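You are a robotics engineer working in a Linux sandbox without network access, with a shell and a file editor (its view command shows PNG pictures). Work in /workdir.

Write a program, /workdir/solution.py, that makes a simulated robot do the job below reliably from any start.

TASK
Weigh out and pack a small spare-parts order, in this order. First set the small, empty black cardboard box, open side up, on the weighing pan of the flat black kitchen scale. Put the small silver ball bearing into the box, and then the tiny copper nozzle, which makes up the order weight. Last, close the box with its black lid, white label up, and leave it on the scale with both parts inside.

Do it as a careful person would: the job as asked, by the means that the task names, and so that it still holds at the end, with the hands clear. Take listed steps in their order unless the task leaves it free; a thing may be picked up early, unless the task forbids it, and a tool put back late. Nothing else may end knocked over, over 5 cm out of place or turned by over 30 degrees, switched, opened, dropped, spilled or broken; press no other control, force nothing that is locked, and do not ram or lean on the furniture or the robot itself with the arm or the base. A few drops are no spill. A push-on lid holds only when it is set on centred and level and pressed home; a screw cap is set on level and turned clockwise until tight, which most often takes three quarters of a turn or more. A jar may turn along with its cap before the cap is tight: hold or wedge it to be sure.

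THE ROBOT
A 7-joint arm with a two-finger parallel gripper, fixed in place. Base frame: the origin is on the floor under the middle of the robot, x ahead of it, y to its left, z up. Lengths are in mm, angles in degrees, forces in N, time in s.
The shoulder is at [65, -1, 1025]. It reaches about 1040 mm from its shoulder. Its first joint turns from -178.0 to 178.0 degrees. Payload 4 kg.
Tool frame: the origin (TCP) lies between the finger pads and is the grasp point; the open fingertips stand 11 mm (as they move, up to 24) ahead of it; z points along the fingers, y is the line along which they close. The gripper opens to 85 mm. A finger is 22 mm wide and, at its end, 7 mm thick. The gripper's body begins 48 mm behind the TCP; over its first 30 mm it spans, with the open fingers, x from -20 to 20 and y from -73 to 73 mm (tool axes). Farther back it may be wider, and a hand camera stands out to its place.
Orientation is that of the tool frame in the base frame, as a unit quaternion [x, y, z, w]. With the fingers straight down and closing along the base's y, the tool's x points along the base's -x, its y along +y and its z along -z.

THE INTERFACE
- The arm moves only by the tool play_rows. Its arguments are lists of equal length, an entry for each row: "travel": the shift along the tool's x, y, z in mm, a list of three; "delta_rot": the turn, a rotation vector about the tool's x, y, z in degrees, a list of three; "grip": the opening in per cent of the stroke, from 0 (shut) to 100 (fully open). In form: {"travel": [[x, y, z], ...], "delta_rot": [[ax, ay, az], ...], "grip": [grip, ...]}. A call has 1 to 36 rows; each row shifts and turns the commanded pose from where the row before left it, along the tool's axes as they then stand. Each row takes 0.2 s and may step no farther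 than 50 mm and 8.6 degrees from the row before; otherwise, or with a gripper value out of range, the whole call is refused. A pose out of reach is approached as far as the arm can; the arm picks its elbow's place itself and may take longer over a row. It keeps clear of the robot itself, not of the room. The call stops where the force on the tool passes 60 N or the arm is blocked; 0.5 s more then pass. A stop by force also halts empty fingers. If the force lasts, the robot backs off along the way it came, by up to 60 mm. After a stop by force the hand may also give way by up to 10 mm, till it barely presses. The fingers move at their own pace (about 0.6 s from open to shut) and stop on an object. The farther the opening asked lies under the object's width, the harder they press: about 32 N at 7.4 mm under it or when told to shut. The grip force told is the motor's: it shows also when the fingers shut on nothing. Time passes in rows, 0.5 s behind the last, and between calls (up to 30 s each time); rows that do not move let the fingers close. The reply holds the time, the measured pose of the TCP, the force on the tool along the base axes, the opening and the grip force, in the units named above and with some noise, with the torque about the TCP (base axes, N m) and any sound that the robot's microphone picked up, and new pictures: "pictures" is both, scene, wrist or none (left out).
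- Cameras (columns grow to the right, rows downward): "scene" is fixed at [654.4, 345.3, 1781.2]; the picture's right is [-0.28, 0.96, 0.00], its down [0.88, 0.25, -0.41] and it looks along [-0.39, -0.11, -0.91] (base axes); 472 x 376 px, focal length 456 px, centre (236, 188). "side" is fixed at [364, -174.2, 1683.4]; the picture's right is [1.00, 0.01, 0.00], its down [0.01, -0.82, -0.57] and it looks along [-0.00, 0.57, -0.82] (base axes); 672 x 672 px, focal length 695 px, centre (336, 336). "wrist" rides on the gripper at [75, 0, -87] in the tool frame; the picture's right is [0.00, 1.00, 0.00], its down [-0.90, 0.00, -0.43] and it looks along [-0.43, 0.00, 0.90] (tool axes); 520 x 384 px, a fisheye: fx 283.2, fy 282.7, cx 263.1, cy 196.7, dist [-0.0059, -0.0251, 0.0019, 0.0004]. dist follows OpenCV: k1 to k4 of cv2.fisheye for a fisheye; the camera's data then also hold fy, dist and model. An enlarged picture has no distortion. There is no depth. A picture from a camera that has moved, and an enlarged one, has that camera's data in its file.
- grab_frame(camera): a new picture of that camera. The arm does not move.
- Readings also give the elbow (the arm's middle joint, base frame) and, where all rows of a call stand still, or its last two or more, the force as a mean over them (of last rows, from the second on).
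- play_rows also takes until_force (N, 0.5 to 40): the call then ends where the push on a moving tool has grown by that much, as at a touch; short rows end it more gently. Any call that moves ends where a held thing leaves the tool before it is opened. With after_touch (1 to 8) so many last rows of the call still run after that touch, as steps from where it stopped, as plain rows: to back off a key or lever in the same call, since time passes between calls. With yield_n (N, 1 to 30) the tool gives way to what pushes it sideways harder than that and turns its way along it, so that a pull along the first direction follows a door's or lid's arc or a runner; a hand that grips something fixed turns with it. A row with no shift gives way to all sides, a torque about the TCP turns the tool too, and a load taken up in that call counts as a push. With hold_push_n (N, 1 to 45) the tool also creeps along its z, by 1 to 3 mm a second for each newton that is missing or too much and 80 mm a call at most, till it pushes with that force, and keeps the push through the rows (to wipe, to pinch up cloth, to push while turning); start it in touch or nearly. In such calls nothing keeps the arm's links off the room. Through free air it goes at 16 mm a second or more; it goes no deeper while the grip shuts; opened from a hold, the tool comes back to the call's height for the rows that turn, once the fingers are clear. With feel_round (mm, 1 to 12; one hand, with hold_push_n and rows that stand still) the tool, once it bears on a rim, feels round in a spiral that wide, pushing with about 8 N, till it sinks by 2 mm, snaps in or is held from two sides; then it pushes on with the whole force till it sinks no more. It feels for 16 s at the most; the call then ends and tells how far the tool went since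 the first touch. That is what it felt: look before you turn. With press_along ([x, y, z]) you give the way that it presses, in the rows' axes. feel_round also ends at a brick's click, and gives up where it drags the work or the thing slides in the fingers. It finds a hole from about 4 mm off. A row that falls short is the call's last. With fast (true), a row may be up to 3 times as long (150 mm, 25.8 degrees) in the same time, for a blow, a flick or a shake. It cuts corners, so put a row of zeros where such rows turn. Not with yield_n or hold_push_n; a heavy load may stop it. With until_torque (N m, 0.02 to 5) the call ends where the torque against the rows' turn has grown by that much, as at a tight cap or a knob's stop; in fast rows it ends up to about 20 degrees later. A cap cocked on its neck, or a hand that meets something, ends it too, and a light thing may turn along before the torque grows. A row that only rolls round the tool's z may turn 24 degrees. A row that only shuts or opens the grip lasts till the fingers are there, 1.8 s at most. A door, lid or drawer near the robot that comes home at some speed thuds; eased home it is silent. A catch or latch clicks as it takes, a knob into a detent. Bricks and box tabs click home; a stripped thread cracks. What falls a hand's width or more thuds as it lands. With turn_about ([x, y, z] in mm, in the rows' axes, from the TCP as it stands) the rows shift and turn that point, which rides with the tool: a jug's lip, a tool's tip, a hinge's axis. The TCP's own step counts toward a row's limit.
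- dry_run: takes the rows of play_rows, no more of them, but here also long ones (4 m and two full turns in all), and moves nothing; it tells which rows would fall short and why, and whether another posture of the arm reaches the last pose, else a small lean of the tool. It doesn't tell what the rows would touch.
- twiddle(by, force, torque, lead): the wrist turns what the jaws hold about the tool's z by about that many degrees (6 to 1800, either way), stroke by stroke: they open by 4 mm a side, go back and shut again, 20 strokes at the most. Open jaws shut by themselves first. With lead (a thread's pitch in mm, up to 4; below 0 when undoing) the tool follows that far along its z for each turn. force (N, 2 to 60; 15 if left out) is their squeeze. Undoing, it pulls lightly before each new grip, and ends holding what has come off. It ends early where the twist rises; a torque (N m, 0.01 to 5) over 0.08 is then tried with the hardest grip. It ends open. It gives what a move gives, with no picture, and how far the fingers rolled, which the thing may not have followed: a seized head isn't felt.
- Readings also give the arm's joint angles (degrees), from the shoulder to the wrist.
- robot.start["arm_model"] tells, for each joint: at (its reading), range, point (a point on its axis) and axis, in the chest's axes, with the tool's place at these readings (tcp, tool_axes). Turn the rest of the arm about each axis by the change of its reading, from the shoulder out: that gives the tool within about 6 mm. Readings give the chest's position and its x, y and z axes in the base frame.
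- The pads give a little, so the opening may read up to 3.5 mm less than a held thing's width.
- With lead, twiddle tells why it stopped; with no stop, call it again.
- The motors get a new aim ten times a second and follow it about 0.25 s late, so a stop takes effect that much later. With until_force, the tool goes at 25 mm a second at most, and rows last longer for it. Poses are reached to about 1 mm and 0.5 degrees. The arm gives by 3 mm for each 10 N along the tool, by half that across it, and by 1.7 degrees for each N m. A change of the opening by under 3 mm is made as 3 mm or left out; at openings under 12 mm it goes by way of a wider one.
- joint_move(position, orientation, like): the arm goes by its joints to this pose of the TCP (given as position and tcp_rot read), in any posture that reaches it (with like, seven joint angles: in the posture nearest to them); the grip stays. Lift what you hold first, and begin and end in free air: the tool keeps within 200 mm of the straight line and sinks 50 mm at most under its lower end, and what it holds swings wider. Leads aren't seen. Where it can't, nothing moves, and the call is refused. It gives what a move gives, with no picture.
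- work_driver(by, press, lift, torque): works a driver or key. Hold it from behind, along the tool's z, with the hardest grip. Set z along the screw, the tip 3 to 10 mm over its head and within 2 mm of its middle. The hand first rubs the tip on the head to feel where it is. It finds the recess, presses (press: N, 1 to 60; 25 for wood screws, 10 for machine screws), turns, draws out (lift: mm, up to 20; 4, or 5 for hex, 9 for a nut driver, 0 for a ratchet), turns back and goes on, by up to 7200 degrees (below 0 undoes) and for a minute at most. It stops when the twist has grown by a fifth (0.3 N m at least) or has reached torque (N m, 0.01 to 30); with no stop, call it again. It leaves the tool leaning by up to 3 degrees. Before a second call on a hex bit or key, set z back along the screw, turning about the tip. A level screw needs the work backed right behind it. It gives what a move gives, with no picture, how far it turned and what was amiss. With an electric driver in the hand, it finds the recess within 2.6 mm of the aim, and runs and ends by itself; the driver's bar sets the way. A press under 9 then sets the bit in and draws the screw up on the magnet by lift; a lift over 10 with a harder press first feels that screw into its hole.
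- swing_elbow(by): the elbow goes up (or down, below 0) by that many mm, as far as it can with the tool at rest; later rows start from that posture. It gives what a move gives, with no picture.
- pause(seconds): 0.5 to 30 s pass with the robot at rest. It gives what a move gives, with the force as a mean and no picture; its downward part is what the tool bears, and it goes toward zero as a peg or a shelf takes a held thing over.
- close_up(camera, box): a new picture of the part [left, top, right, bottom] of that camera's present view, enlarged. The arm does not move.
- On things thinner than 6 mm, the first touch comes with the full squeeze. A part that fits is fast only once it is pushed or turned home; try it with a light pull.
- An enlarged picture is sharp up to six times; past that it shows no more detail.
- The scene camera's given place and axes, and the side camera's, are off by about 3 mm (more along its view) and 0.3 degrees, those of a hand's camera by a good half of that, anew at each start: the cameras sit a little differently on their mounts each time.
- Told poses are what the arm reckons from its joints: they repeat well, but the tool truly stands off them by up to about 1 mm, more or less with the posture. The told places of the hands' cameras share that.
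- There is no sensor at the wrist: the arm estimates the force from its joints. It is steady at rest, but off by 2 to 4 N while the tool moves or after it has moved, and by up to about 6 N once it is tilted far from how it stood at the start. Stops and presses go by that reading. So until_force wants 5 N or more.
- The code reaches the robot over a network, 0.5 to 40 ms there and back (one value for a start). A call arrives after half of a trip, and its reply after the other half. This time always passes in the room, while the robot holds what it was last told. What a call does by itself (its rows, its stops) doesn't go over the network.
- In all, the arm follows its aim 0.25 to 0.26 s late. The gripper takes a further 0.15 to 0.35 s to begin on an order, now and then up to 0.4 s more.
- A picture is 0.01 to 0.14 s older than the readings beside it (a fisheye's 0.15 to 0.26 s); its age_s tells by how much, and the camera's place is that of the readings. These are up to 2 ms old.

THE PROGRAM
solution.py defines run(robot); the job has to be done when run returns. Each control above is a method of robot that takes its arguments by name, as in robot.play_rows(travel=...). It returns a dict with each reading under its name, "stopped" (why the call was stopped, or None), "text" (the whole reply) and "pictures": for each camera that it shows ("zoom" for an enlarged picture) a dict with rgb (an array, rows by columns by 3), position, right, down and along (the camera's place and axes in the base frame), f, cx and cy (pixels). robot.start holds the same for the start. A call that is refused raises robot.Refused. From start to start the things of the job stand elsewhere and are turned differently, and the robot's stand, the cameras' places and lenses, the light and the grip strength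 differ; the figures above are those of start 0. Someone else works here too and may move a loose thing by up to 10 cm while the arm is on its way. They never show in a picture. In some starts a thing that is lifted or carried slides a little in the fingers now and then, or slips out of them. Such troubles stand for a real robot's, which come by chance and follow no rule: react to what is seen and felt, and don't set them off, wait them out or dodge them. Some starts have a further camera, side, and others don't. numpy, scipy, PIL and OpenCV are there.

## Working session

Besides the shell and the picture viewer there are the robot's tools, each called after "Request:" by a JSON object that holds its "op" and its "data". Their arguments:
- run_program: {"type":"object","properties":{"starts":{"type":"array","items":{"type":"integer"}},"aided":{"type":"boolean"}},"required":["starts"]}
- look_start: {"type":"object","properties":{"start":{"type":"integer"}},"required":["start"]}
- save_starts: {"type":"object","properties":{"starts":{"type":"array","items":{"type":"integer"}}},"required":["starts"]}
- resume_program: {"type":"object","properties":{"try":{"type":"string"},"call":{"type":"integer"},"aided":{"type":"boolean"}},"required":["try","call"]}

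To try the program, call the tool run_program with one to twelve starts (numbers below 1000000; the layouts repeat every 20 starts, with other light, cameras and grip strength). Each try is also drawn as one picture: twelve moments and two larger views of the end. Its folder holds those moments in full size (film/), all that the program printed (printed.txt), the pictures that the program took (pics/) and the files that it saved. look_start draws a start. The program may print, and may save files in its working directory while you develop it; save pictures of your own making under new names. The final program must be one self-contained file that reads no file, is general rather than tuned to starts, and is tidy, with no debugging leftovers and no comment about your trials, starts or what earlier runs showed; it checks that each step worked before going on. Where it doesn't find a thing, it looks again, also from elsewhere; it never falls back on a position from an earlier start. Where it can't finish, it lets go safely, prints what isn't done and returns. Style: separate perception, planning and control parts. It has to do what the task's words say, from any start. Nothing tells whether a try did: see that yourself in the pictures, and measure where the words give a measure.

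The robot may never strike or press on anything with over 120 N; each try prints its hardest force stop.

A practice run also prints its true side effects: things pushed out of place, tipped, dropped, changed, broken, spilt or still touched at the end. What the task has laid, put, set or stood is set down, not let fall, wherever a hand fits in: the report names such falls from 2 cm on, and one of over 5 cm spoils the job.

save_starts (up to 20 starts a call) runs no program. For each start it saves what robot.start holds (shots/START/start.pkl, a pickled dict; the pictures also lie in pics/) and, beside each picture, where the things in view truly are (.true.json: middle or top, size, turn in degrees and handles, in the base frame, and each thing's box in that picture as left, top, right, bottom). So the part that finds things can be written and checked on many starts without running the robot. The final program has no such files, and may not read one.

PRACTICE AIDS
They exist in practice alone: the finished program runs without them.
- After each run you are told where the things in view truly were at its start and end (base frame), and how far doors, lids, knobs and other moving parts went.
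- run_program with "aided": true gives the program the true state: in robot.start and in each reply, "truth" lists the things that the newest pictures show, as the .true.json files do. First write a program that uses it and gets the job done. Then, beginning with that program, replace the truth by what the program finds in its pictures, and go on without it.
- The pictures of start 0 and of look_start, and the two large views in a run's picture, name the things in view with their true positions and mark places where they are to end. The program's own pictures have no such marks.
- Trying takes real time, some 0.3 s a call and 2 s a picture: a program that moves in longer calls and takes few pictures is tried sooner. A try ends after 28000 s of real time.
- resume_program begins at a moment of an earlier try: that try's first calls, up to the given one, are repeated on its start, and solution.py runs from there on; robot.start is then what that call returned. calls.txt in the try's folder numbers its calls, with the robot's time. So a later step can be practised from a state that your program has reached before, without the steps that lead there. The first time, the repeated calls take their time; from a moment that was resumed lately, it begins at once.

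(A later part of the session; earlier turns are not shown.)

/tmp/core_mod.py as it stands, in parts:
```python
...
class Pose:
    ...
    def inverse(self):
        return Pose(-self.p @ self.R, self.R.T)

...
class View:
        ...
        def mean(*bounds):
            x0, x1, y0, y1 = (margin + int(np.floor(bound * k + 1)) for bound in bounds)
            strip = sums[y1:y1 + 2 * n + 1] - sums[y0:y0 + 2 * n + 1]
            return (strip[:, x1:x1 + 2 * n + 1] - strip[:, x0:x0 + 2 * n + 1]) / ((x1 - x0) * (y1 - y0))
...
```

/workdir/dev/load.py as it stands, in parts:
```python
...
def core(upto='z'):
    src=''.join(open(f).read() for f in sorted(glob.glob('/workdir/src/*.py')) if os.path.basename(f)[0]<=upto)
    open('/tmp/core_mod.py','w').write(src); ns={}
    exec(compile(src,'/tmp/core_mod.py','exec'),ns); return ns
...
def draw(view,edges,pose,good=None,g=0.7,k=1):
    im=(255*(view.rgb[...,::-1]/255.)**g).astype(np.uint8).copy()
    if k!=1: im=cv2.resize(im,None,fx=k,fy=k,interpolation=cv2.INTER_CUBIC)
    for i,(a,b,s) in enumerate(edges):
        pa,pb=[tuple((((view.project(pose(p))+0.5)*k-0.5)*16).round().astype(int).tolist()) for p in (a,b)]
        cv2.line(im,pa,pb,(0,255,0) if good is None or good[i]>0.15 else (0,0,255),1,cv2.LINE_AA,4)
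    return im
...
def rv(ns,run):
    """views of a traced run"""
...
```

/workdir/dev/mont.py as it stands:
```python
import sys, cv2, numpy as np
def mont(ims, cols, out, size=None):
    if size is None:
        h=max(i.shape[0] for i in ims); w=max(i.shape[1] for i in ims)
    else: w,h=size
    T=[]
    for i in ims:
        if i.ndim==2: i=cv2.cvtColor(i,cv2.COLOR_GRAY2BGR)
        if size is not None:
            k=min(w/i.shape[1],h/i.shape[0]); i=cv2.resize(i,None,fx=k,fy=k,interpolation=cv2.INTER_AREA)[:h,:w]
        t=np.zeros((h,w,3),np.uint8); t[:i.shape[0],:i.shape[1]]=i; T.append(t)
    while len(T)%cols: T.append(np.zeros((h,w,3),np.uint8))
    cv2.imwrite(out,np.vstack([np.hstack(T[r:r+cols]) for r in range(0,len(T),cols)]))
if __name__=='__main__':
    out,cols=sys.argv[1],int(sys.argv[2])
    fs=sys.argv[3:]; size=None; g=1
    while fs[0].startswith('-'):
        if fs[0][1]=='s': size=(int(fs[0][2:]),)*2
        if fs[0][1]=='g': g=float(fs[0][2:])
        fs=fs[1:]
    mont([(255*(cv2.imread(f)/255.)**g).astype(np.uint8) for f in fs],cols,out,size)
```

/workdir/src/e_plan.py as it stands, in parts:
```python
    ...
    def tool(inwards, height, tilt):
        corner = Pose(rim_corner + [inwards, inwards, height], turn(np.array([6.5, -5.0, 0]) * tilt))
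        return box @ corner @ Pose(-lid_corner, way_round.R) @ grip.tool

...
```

```bash
cd /workdir; for r in runs/017_start*; do echo -n "${r: -3} "; grep -h -m1 "^calibrate" $r/log.txt | sed 's/.*-> //' | tr '\n' ' '; grep -h -m1 "^measure_bench" $r/log.txt | sed 's/.*-> //'; done; cd dev; python3 - <<'E'
from load import *
ns=core(); ims=[]
for run in ('017_start130','017_start129'):
    V=rv(ns,run); vs=[V[i] for i in range(6)]
    m=np.mean([v.rgb for v in vs],0)
    v=vs[0]; v.rgb=m; v.camera=v.tool.inverse()@v.camera
    tip, side, edges = ns['fingertip'](85), 11, []
    for sign in (1, -1):
        y = sign * 85 / 2
        edges += ns['pieces'](np.array([[side - 5, y, tip], [5 - side, y, tip]]), -sign, 4, False)
        edges += ns['pieces'](np.array([[-side, y, tip - 6], [-side, y, tip - 22]]), -sign, 4, False)
    I=draw(v,edges,ns['Pose'](),k=3); ims.append(I[-750:])
cv2.imwrite('/workdir/v/a.png',np.vstack(ims))
E
```

```text
120 [75.2 -1.0 -88.2 y90.0 t25.5] 0.0s (877.04,0.36,0.14) 3.5s
121 [75.1 1.5 -88.9 y90.0 t25.5] 0.0s (875.88,0.43,0.19) 3.6s
122 [73.6 -2.0 -85.9 y90.0 t25.5] 0.0s (875.47,0.47,0.20) 3.0s
123 [72.4 0.4 -87.9 y90.0 t25.5] 0.0s (877.94,0.35,0.14) 3.6s
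124 [71.9 1.6 -85.3 y90.0 t25.5] 0.0s (878.20,0.34,0.12) 3.6s
125 [75.4 0.5 -86.5 y90.0 t25.5] 0.1s (876.31,0.35,0.16) 2.9s
126 [77.4 1.3 -89.3 y90.0 t25.5] 0.0s (877.16,0.45,0.18) 2.9s
127 [75.1 1.0 -86.8 y90.0 t25.5] 0.0s (880.22,0.37,0.15) 3.0s
128 [74.4 0.4 -86.8 y90.0 t25.5] 0.0s (877.71,0.45,0.18) 2.8s
129 [74.9 2.0 -87.1 y90.0 t25.5] 0.0s (875.40,0.40,0.15) 3.1s
130 [75.0 0.0 -87.0 y90.0 t25.5] 0.0s (884.27,0.45,0.19) 3.0s
131 [72.0 0.4 -84.6 y90.0 t25.5] 0.0s (878.94,0.45,0.19) 3.3s
```

View /workdir/v/a.png

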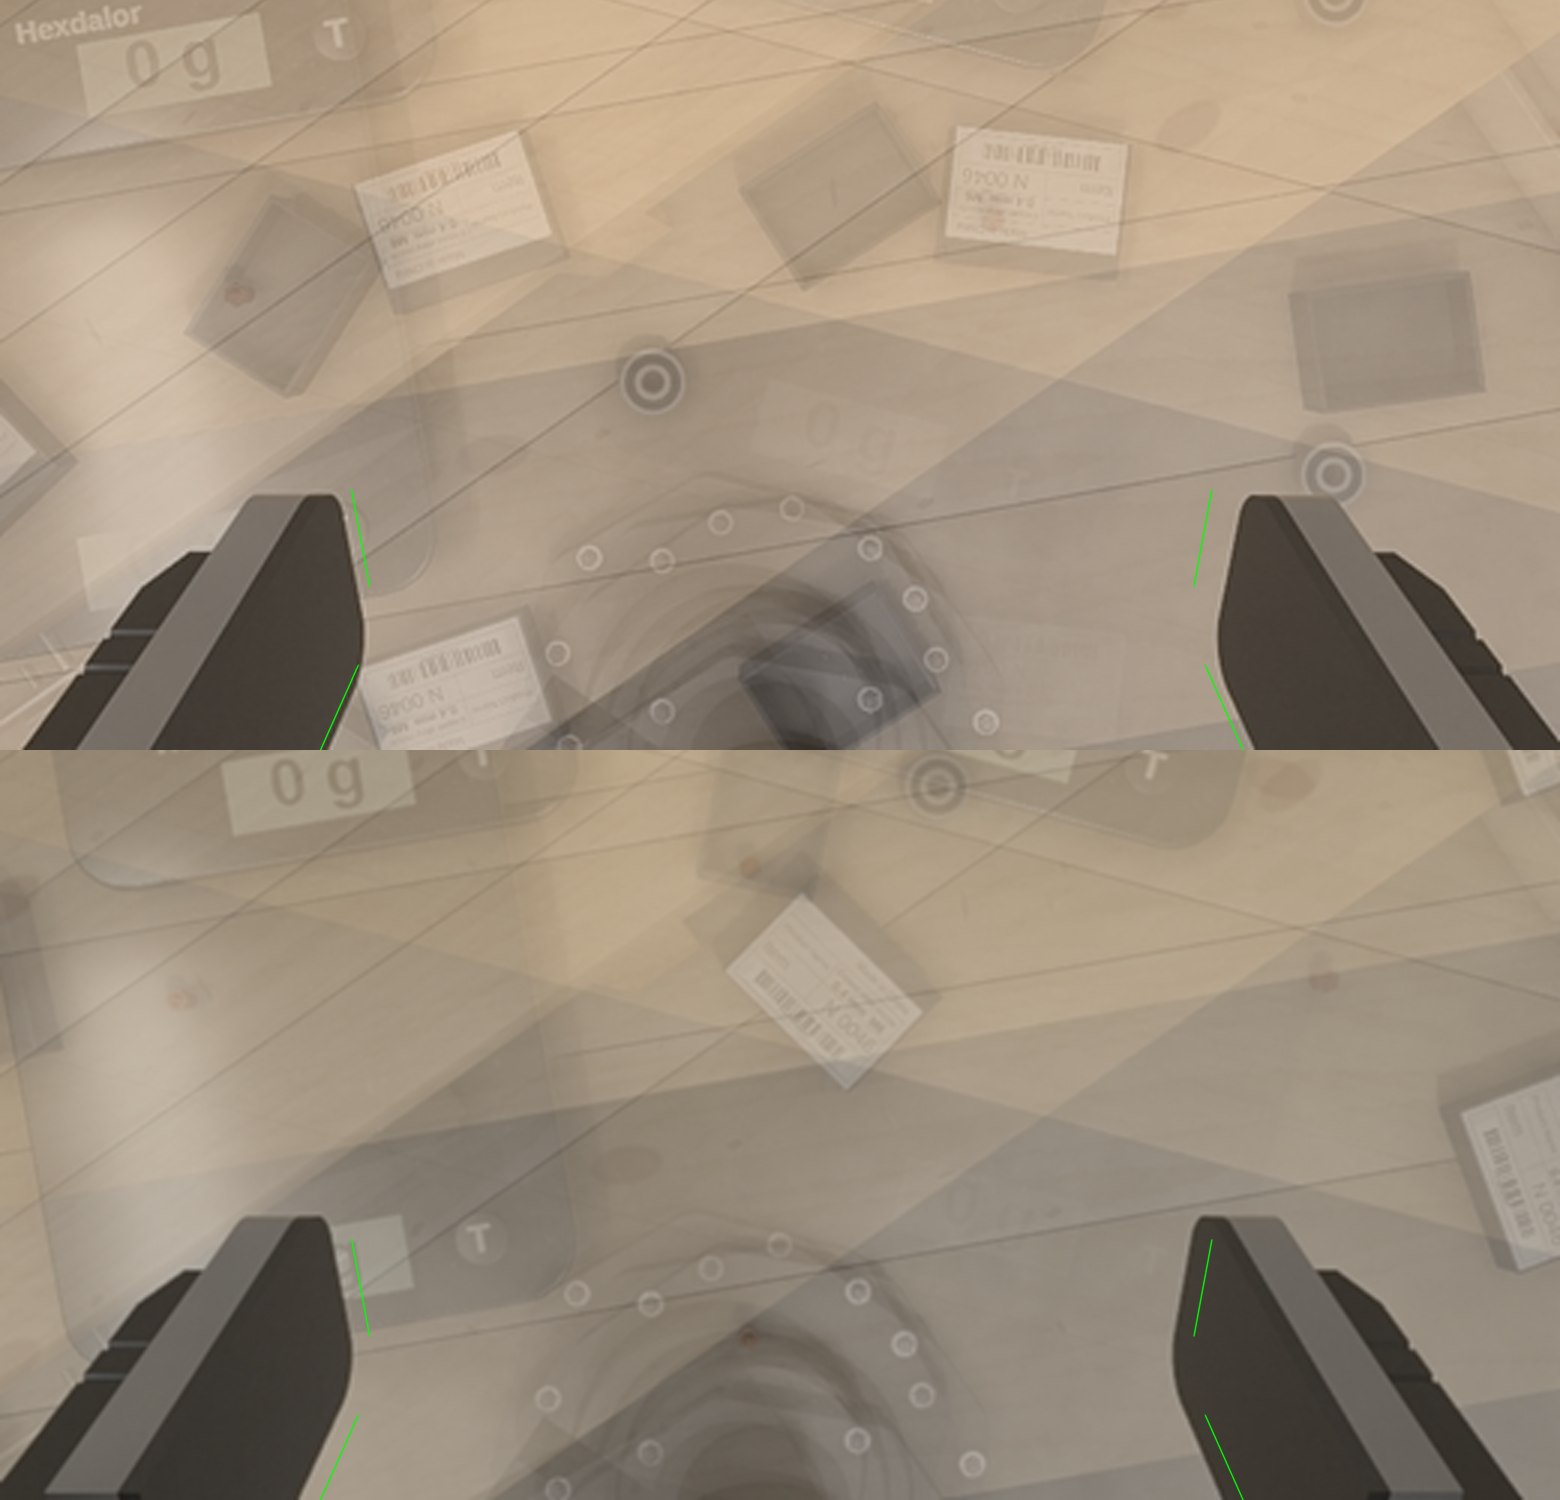

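```bash
cd /workdir; wc -l src/*.py; cat src/a_geom.py src/b_view.py
```

```text
  107 src/a_geom.py
  110 src/b_view.py
  219 src/c_find.py
  194 src/d_scene.py
  212 src/e_plan.py
  119 src/f_arm.py
  343 src/g_job.py
 1304 total
"""Weigh out and pack a spare-parts order: box on the scale, bearing in, nozzle in, lid on.

Lengths are in mm, angles in degrees, forces in N. The parts of this file are geometry,
perception (hand camera only), planning, control, and the job that ties them together.
"""
from collections import namedtuple
from contextlib import contextmanager, suppress

import cv2
import numpy as np
from scipy import ndimage
from scipy.spatial.transform import Rotation

# Sizes of the things. A thing's frame has its origin in the middle of its underside, z up.
SCALE = np.array([216.0, 168.0, 18.0])      # x runs from the display to the far end
DISPLAY = (-98.0, -73.0, -30.0, 30.0)       # x from, x to, y from, y to
BUTTON = np.array([-87.0, -57.0, 21.0])     # the top of the tare button
PAN_MIDDLE, PAN = np.array([18.0, 0.0, 18.0]), np.array([140.0, 146.0])
BOX, WALL, FLOOR = np.array([53.5, 39.5, 15.0]), 1.55, 2.0
LID, LID_WALL = np.array([58.8, 44.8, 13.0]), 2.0
LABEL = (-28.0, 28.0, -22.0, 14.0)          # on the lid's top, with the barcode towards -y
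BEARING, BORE, SEAL = np.array([22.0, 22.0, 7.0]), 4.0, (6.1, 9.3)      # radii: bore, dark seal
NOZZLE = np.array([8.0, 8.0, 12.0])

# The hand, in the tool frame.
FINGER_WIDTH, FINGER_END, FINGER_THICK = 22.0, 7.0, 13.0
FULL_OPENING = 85.0
CAMERA_PLACE, CAMERA_PITCH = np.array([75.0, 0.0, -87.0]), 25.5

UP = np.array([0.0, 0.0, 1.0])


# ----------------------------------------------------------------------------- geometry

class Pose:
    """A place p and an orientation R. Calling it maps points from its frame to the outer one."""

    def __init__(self, p=(0, 0, 0), R=np.eye(3)):
        self.p, self.R = np.array(p, float), np.array(R, float)

    def __call__(self, points):
        return np.asarray(points, float) @ self.R.T + self.p

    def __matmul__(self, other):
        return Pose(self(other.p), self.R @ other.R)

    def inverse(self):
        return Pose(-self.p @ self.R, self.R.T)

    def shifted(self, by):
        return Pose(self.p + by, self.R)

    @property
    def yaw(self):
        return np.degrees(np.arctan2(self.R[1, 0], self.R[0, 0]))

    @property
    def tilt(self):
        return np.degrees(np.arccos(np.clip(abs(self.R[2, 2]), 0, 1)))


def turn(vector):
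    return Rotation.from_rotvec(np.array(vector, float), degrees=True).as_matrix()


def turn_of(R):
    return Rotation.from_matrix(R).as_rotvec(degrees=True)


def level(x, y, z, yaw=0.0):
    return Pose([x, y, z], turn(yaw * UP))


def direction(angle):
    return np.array([np.cos(np.radians(angle)), np.sin(np.radians(angle)), 0.0])


def nearest(angle, to, period=360.0):
    """The equivalent of an angle that lies nearest to another."""
    return angle + period * np.round((to - angle) / period)


def apart(a, b):
    """The horizontal distance between two points."""
    return float(np.hypot(a[0] - b[0], a[1] - b[1]))


def rectangle(x0, x1, y0, y1, z):
    """Corners, anticlockwise as seen from above."""
    return np.array([[x0, y0, z], [x1, y0, z], [x1, y1, z], [x0, y1, z]], float)


def outline(size, z, inset=0.0):
    x, y = size[0] / 2 - inset, size[1] / 2 - inset
    return rectangle(-x, x, -y, y, z)


def circle(radius, z, count=24):
    return np.array([radius * direction(a) + z * UP for a in np.arange(count) * 360 / count])


def fingertip(opening):
    """How far the fingertips stand ahead of the TCP; they swing forward as the jaws shut."""
    return np.sqrt(57.5 ** 2 - (opening / 2 - 5.5) ** 2) - 32.4


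MOUNT = Pose(CAMERA_PLACE, turn([0, -CAMERA_PITCH, 0]) @ turn([0, 0, 90]))


# ----------------------------------------------------------------------------- perception

class View:
    """An enlarged (pinhole) picture of the hand camera, and the pose that it was taken from."""

    def __init__(self, picture, tool, mount):
        self.tool, self.camera = tool, tool @ mount
        self.f, self.centre = picture["f"], np.array([picture["cx"], picture["cy"]])
        self.rgb = picture["rgb"].astype(np.float32)
        self.grey = np.log(self.rgb.mean(2) + 8)
        red, green, blue = cv2.split(np.log(cv2.GaussianBlur(self.rgb, (0, 0), 0.8) + 8))
        self.warm, self.red = red - blue, red - green

    def project(self, points):
        q = self.camera.inverse()(points)
        return self.centre + self.f * q[..., :2] / np.maximum(q[..., 2:], 1.0)

    def resolution(self, point):
        """Pixels per mm at a point."""
        return self.f / max(self.camera.inverse()(point)[2], 1.0)

    def slid(self, point, z):
        """The point at a height that shows at the same place in the picture as another."""
        ray = point - self.camera.p
        return self.camera.p + ray * (z - self.camera.p[2]) / ray[2]

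    def middle(self, z):
        """The point at a height that shows in the middle of the picture."""
        return self.slid(self.camera([*(np.array(self.grey.shape[::-1]) / 2 - self.centre), self.f]), z)

    def on_plane(self, layer, plane, half, k):
        """A layer of the picture laid onto a plane, k pixels per mm; NaN where it is unseen."""
        n = round(half * k)
        seen = self.camera.inverse() @ plane
        lens = np.array([[self.f, 0, self.centre[0]], [0, self.f, self.centre[1]], [0, 0, 1]])
        H = lens @ np.column_stack([seen.R[:, :2] / k, seen([-n / k, -n / k, 0])])
        return cv2.warpPerspective(layer, H, (2 * n + 1,) * 2, borderValue=np.nan,
                                   flags=cv2.INTER_LINEAR | cv2.WARP_INVERSE_MAP)


def pieces(corners, sign, length=9.0, closed=True):
    """Cuts a line into short edges (a, b, sign); sign is +1 if its left is brighter, 0 if unknown."""
    ends = list(corners) + list(corners[:1]) * closed
    edges = []
    for a, b in zip(ends, ends[1:]):
        cuts = np.linspace(a, b, 1 + max(1, round(np.linalg.norm(b - a) / length)))
        edges += [(p, q, sign) for p, q in zip(cuts, cuts[1:])]
    return edges


def fit_edges(view, edges, pose, slack, reaches=(2.0, 1.0, 0.6, 0.4), squash=(0, 0, 0)):
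    """Moves a model's edges onto those in the picture, searching ever less far from them.

    slack is the doubt about the pose's three shifts and three turns, in its own axes, and
    squash that about its size along them. Returns the fitted pose and, for each edge, the
    step in brightness that was found on it.
    """
    a, b, sign = (np.array(column, float) for column in zip(*edges))
    middle, slack = (a + b) / 2, np.array(slack, float)
    offsets = np.linspace(-3, 3, 61)

    def moved(x):
        return pose @ Pose(x[:3] * slack[:3], turn(x[3:6] * slack[3:]) * (1 + x[6] * np.array(squash)))

    x, rows = np.zeros(7), np.arange(len(a))
    for reach in reaches:
        now = moved(x)
        k = view.resolution(now(middle.mean(0)))
        pa, pb = view.project(now(a)), view.project(now(b))
        left = (pb - pa)[:, ::-1] * [1, -1] / np.linalg.norm(pb - pa, axis=1)[:, None]
        along = pa[:, None] + (pb - pa)[:, None] * np.linspace(0.05, 0.95, 15)[:, None]
        spots = along[:, :, None] + left[:, None, None] * (offsets * reach * k)[:, None]
        spots = spots.reshape(-1, len(offsets), 2).astype(np.float32)
        shade = cv2.remap(view.grey, spots, None, cv2.INTER_LINEAR, borderMode=cv2.BORDER_REPLICATE)
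        profile = np.sqrt(np.exp(shade).reshape(len(a), -1, len(offsets)).mean(1))
        blur = max(0.8 / k, 0.15 * reach) / (0.1 * reach)
        step = ndimage.gaussian_filter1d(profile, blur, order=1, mode="nearest") * blur * 2.5
        step = np.where(sign[:, None] == 0, abs(step), step * sign[:, None])
        crest = (step > np.roll(step, 1, 1)) & (step >= np.roll(step, -1, 1)) & (step > 0)
        best = np.argmax(crest * step * np.exp(-offsets ** 2 / 2), axis=1).clip(1, len(offsets) - 2)
        before, peak, after = (step[rows, best + i] for i in (-1, 0, 1))
        fine = (before - after) / np.minimum(2 * (before - 2 * peak + after), -1e-9)
        found = (offsets[best] + 0.1 * fine.clip(-1, 1)) * reach
        strength = peak * crest[rows, best]
        origin = view.project(now(middle))

        def miss(x):
            return np.sum((view.project(moved(x)(middle)) - origin) * left, axis=1) / k - found

        for _ in range(4):
            error = miss(x)
            J = np.array([miss(x + 0.01 * unit) - error for unit in np.eye(7)]).T / 0.01
            weight = np.minimum(strength, 1.0) / (1 + (2 * error / reach) ** 2) / (0.3 * reach) ** 2
            x = x - np.linalg.solve(J.T * weight @ J + np.eye(7), J.T * weight @ error + x)
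    return moved(np.append(x[:6], 0)), strength * (abs(miss(x)) < max(0.3, 0.8 / k))


def calibrate_mount(pictures):
    """Finds the camera's true place on the hand from the outline of the fully open fingers."""
    blend = dict(pictures[0], rgb=np.mean([picture["rgb"] for picture in pictures], axis=0))
    tip, side, edges = fingertip(FULL_OPENING), FINGER_WIDTH / 2, []
    for sign in (1, -1):
        y = sign * FULL_OPENING / 2
        edges += pieces(np.array([[side - 5, y, tip], [5 - side, y, tip]]), -sign, 4, False)
        edges += pieces(np.array([[-side, y, tip - 6], [-side, y, tip - 22]]), -sign, 4, False)
    view = View(blend, Pose(), MOUNT)
    fingers, steps = fit_edges(view, edges, Pose(), [3, 3, 3, 0, 0, 0])
    return MOUNT.shifted(-fingers.p) if np.mean(steps > 0.3) > 0.8 else MOUNT
```

```bash
cd /workdir; cat src/c_find.py
```

```text
Bench = namedtuple("Bench", "z warm red")           # its height and its wood's colour
Sighting = namedtuple("Sighting", "score pose")


def measure_bench(views):
    """The wood's colour, and the height at which the wood looks alike in overlapping views."""
    grey, warm, red = (np.array([getattr(v, name) for v in views]) for name in ("grey", "warm", "red"))
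    light = grey > np.percentile(grey, 60)
    bench = Bench(None, np.median(warm[light]), np.median(red[light]))
    grains = []
    for view in views:
        grain = cv2.GaussianBlur(view.grey, (0, 0), 1.2) - cv2.GaussianBlur(view.grey, (0, 0), 5)
        wood = cv2.erode(np.uint8(neutral(view, bench) < 0.5), np.ones((9, 9), np.uint8))
        grains.append(np.tanh(grain / 0.03) * wood)
    x, y, top = np.mean([view.camera.p for view in views], axis=0)

    def likeness(z):
        laid = np.nan_to_num([v.on_plane(g, level(x, y, z), 450, 0.5) for v, g in zip(views, grains)])
        return (laid.sum(0) ** 2).sum() / (laid ** 2).sum()

    z = max(np.arange(top - 600, top - 250, 4.0), key=likeness)
    return bench._replace(z=max(z + np.arange(-4, 4.1, 0.25), key=likeness))


def neutral(view, bench):
    """0 on bare wood, 1 on black, white or steel things and on the hand itself."""
    dark = np.percentile(view.grey, 90) - 1.3 - view.grey
    return np.clip(np.maximum((bench.warm - view.warm - 0.04) / 0.16, dark / 0.2), 0, 1).astype(np.float32)


def best_of(sightings, least=-np.inf):
    """The sighting with the highest score, or None if there is none over the least."""
    return max((one for one in sightings if one.score > least), key=lambda one: one.score, default=None)


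def distinct(sightings, gap, count=4):
    """The best sightings that are not one and the same."""
    kept = []
    for one in sorted(sightings, key=lambda s: -s.score):
        if len(kept) < count and all(apart(one.pose.p, other.pose.p) > gap for other in kept):
            kept.append(one)
    return kept


def peaks(scores, plane, k, gap, count=3):
    """The highest places of a map that is centred on a plane's origin."""
    scores, r, found = np.nan_to_num(scores, nan=-9), round(gap * k), []
    for _ in range(count):
        row, column = np.unravel_index(np.argmax(scores), scores.shape)
        place = (np.array([column, row]) - len(scores) // 2) / k
        found.append(Sighting(float(scores[row, column]), plane @ level(*place, 0)))
        scores[max(0, row - r):row + r + 1, max(0, column - r):column + r + 1] = -9
    return found


def sweep(view, layers, size, pattern, support, half, k, yaws, gap=20):
    """Scores a pattern at every place and yaw within half of the support's origin.

    The pattern gets, for each layer, a function that gives the layer's mean over a
    rectangle (x from, x to, y from, y to) on the thing's top; unseen parts count as 0.
    """
    n, margin = round(half * k), round((size[0] / 2 + 20) * k)
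    blur = max(0.3, 0.4 * view.resolution(support.p) / k)
    layers = [cv2.GaussianBlur(layer, (0, 0), blur) for layer in layers]

    def means(layer, top):
        sums = cv2.integral(np.nan_to_num(view.on_plane(layer, top, (n + margin) / k, k)), sdepth=cv2.CV_64F)

        def mean(*bounds):
            x0, x1, y0, y1 = (margin + int(np.floor(bound * k + 1)) for bound in bounds)
            strip = sums[y1:y1 + 2 * n + 1] - sums[y0:y0 + 2 * n + 1]
            return (strip[:, x1:x1 + 2 * n + 1] - strip[:, x0:x0 + 2 * n + 1]) / ((x1 - x0) * (y1 - y0))
        return mean

    found = []
    for yaw in yaws:
        top = support @ level(0, 0, size[2], yaw)
        scores = pattern(*[means(layer, top) for layer in layers])
        found += peaks(scores, support @ level(0, 0, 0, yaw), k, gap)
    return distinct(found, gap)


def bands(x0, x1, y0, y1, start, end, trim=0.0):
    """The four strips that lie from start to end outside a rectangle's sides; +y comes last."""
    return [(x0 - end, x0 - start, y0 + trim, y1 - trim), (x1 + start, x1 + end, y0 + trim, y1 - trim),
            (x0 + trim, x1 - trim, y0 - end, y0 - start), (x0 + trim, x1 - trim, y1 + start, y1 + end)]


def bounds_of(size):
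    return -size[0] / 2, size[0] / 2, -size[1] / 2, size[1] / 2


def spot_scale(view, bench, support, half):
    """A large slab that is not wood, with a bright, greenish display near one end."""
    def pattern(slab, grey, red):
        inside = [slab(*band) for band in bands(*bounds_of(SCALE), -14, -2, 20)]
        outside = [slab(*band) for band in bands(*bounds_of(SCALE), 2, 14, 20)]
        steps = np.sort(np.subtract(inside, outside) / 2, axis=0)
        around = bands(*DISPLAY, 2, 8)
        lit = grey(*DISPLAY) - np.mean([grey(*band) for band in around], axis=0)
        green = np.mean([red(*band) for band in around], axis=0) - red(*DISPLAY)
        display = np.clip(lit / 0.6, 0, 1) / 2 + np.clip(green / 0.08, 0, 1) / 2
        return (steps.mean(0) + steps[1] + display) / 3
    layers = [2 * neutral(view, bench) - 1, view.grey, view.red]
    return sweep(view, layers, SCALE, pattern, support, half, 0.4, range(0, 360, 5))


def spot_box(view, bench, support, half):
    """A black patch of the box's size with wood round it."""
    def pattern(black, wood):
        inside = np.min([black(*band) for band in bands(*bounds_of(BOX), -14, -2, 2)], axis=0)
        outside = np.sort([wood(*band) for band in bands(*bounds_of(BOX), 4, 11)], axis=0)
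        return inside * (outside.mean(0) + outside[1]) / 2
    black = np.clip((np.percentile(view.grey, 90) - 0.4 - view.grey) / 0.4, 0, 1).astype(np.float32)
    layers = [black, 1 - neutral(view, bench)]
    return sweep(view, layers, BOX * [1, 1, 0.5], pattern, support, half, 0.6, range(0, 180, 15))


def spot_rim(view, bench, support, half):
    """The two edges of the box's rim on all four sides; this works on the black pan too."""
    def pattern(shade):
        total = 0
        for part in (-1, 1):
            x, y = np.sort([2 * part, (BOX[0] / 2 - 3) * part]), np.sort([2 * part, (BOX[1] / 2 - 3) * part])
            inner, rim, outer = (
                np.array([shade(*band[:2], *y) for band in strips[:2]] + [shade(*x, *band[2:]) for band in strips[2:]])
                for strips in (bands(*bounds_of(BOX), *span) for span in ((-WALL - 1, -WALL), (-WALL, 0), (0, 1))))
            total = total + (np.tanh(abs(rim - inner) / 0.15) + np.tanh(abs(rim - outer) / 0.15)) / 4
        return (total.min(0) + total.mean(0)) / 2
    return sweep(view, [view.grey], BOX, pattern, support, half, 2.0, range(0, 180, 3), 1.2)


def spot_lid(view, bench, support, half):
    """A white label with a barcode along one side and a black strip along the other."""
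    def pattern(blue):
        inside = [blue(*band) for band in bands(*LABEL, -2.5, 0, 3)]
        outside = [blue(*band) for band in bands(*LABEL, 0, 2.5, 3)]
        steps = np.tanh(np.subtract(inside, outside) / 0.4)
        strip = blue(-25, 25, -30, -24) - blue(-25, 25, 15, 21)
        bars = [blue(-26, -20, *y) + blue(20, 26, *y) - 2 * blue(-18, 18, *y) for y in ((-17.5, -12.5), (4.5, 9.5))]
        way_round = np.tanh(strip / 0.5) + np.tanh((bars[0] - bars[1]) / 0.4)
        return 0.5 * steps.min(0) + 0.3 * steps.mean(0) + 0.1 * way_round
    return sweep(view, [np.log(view.rgb[..., 2] + 8)], LID, pattern, support, half, 0.6, range(0, 360, 8))


def spot_bearing(view, bench, support, half):
    """Two bright steel rings with a dark seal between them."""
    k = 2.0
    grey = cv2.GaussianBlur(view.grey, (0, 0), max(0.3, 0.4 * view.resolution(support.p) / k))
    grey = view.on_plane(grey, support @ level(0, 0, BEARING[2]), half, k)
    unseen, grey = np.float32(np.isnan(grey)), np.nan_to_num(grey)
    radius = np.hypot(*np.mgrid[-12 * k:12 * k + 1, -12 * k:12 * k + 1]) / k
    face = (radius > BORE) & (radius < BEARING[0] / 2 - 0.3)
    weight = face / face.sum()
    rings = np.clip(abs(radius - np.mean(SEAL)) - np.ptp(SEAL) / 2, -0.7, 0.7)
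    rings -= (rings * weight).sum()
    rings /= np.sqrt((rings ** 2 * weight).sum())
    spread = cv2.filter2D(grey ** 2, -1, weight) - cv2.filter2D(grey, -1, weight) ** 2
    scores = cv2.filter2D(grey, -1, rings * weight) / np.sqrt(spread.clip(0) + 0.1 ** 2)
    return peaks(np.where(cv2.filter2D(unseen, -1, weight) < 0.01, scores, 0), support, k, BEARING[0] / 2)


def copper_patches(view, bench, support, half):
    """Small patches that are redder than the wood: sighting (x along the patch), length, breadth."""
    k = 3.0
    red = cv2.GaussianBlur(view.red, (0, 0), max(0.3, 0.4 * view.resolution(support.p)))
    red = np.nan_to_num(view.on_plane(red, support @ level(0, 0, NOZZLE[2] / 2), half, k) - bench.red)
    disc = cv2.getStructuringElement(cv2.MORPH_ELLIPSE, (7, 7))
    mask = cv2.morphologyEx(np.uint8(red > 0.15), cv2.MORPH_CLOSE, disc)
    for contour in cv2.findContours(mask, cv2.RETR_EXTERNAL, cv2.CHAIN_APPROX_SIMPLE)[0]:
        m = cv2.moments(cv2.convexHull(contour))
        if not 15 < m["m00"] / k ** 2 < 170:
            continue
        left, top, width, height = cv2.boundingRect(contour)
        redness = np.percentile(red[top:top + height, left:left + width], 80)
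        place = (np.array([m["m10"], m["m01"]]) / m["m00"] - len(red) // 2) / k
        spreads, axes = np.linalg.eigh(np.array([[m["mu20"], m["mu11"]], [m["mu11"], m["mu02"]]]) / m["m00"])
        breadth, length = 4 * np.sqrt(spreads) / k
        score = min(redness / 0.35, 1) * min(breadth / 6, 1) * min(16 / length, 1) ** 2
        yaw = np.degrees(np.arctan2(axes[1, 1], axes[0, 1]))
        yield Sighting(score, support @ level(*place, 0, yaw)), length, breadth


def spot_nozzle(view, bench, support, half):
    return distinct([one for one, _, _ in copper_patches(view, bench, support, half)], NOZZLE[0])


def is_lying(view, bench, nozzle):
    """Whether the nozzle, seen from straight above, is on its side."""
    return any(length > 1.35 * breadth for _, length, breadth in copper_patches(view, bench, nozzle, 12))


def fit_box(view, guess):
    """The rim's two edges are easily taken for one another, so the fit is tried a wall's width aside too."""
    edges = pieces(outline(BOX, BOX[2]), 0) + pieces(outline(BOX, BOX[2], WALL), 0)
    tilt = 3 if guess.tilt > 5 else 0

    def best_from(poses):
        fits = [fit_edges(view, edges, pose, (2, 2, 1.5, tilt, tilt, 3), (1.0, 0.6, 0.4)) for pose in poses]
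        return best_of(Sighting(np.tanh(steps / 0.15).mean(), pose) for pose, steps in fits)

    first = best_from([guess @ level(0, 0, 0, yaw) for yaw in (-3, 0, 3)]).pose
    rim = first(BOX[2] * UP)
    again = first.shifted(view.slid(rim, guess(BOX[2] * UP)[2]) - rim)
    return best_from([first] + [again @ level(x, y, 0) for x in (-WALL, 0, WALL) for y in (-WALL, 0, WALL)])


def fit_lid(view, guess, squash=(0, 0, 0)):
    edges = pieces(rectangle(*LABEL, LID[2]), 1)
    pose, steps = fit_edges(view, edges, guess, (4, 4, 4, 5, 5, 6), (4, 3, 2, 1, 0.6, 0.4), squash)
    return Sighting(np.mean(steps > 0.8), pose)


def fit_bearing(view, guess):
    edges = pieces(circle(SEAL[0], BEARING[2]), 1) + pieces(circle(SEAL[1], BEARING[2]), -1)
    pose, steps = fit_edges(view, edges, guess, (3, 3, 1.5, 8, 8, 0), (1.5, 1, 0.6, 0.4))
    return Sighting(np.mean(steps > 0.5), pose)
```

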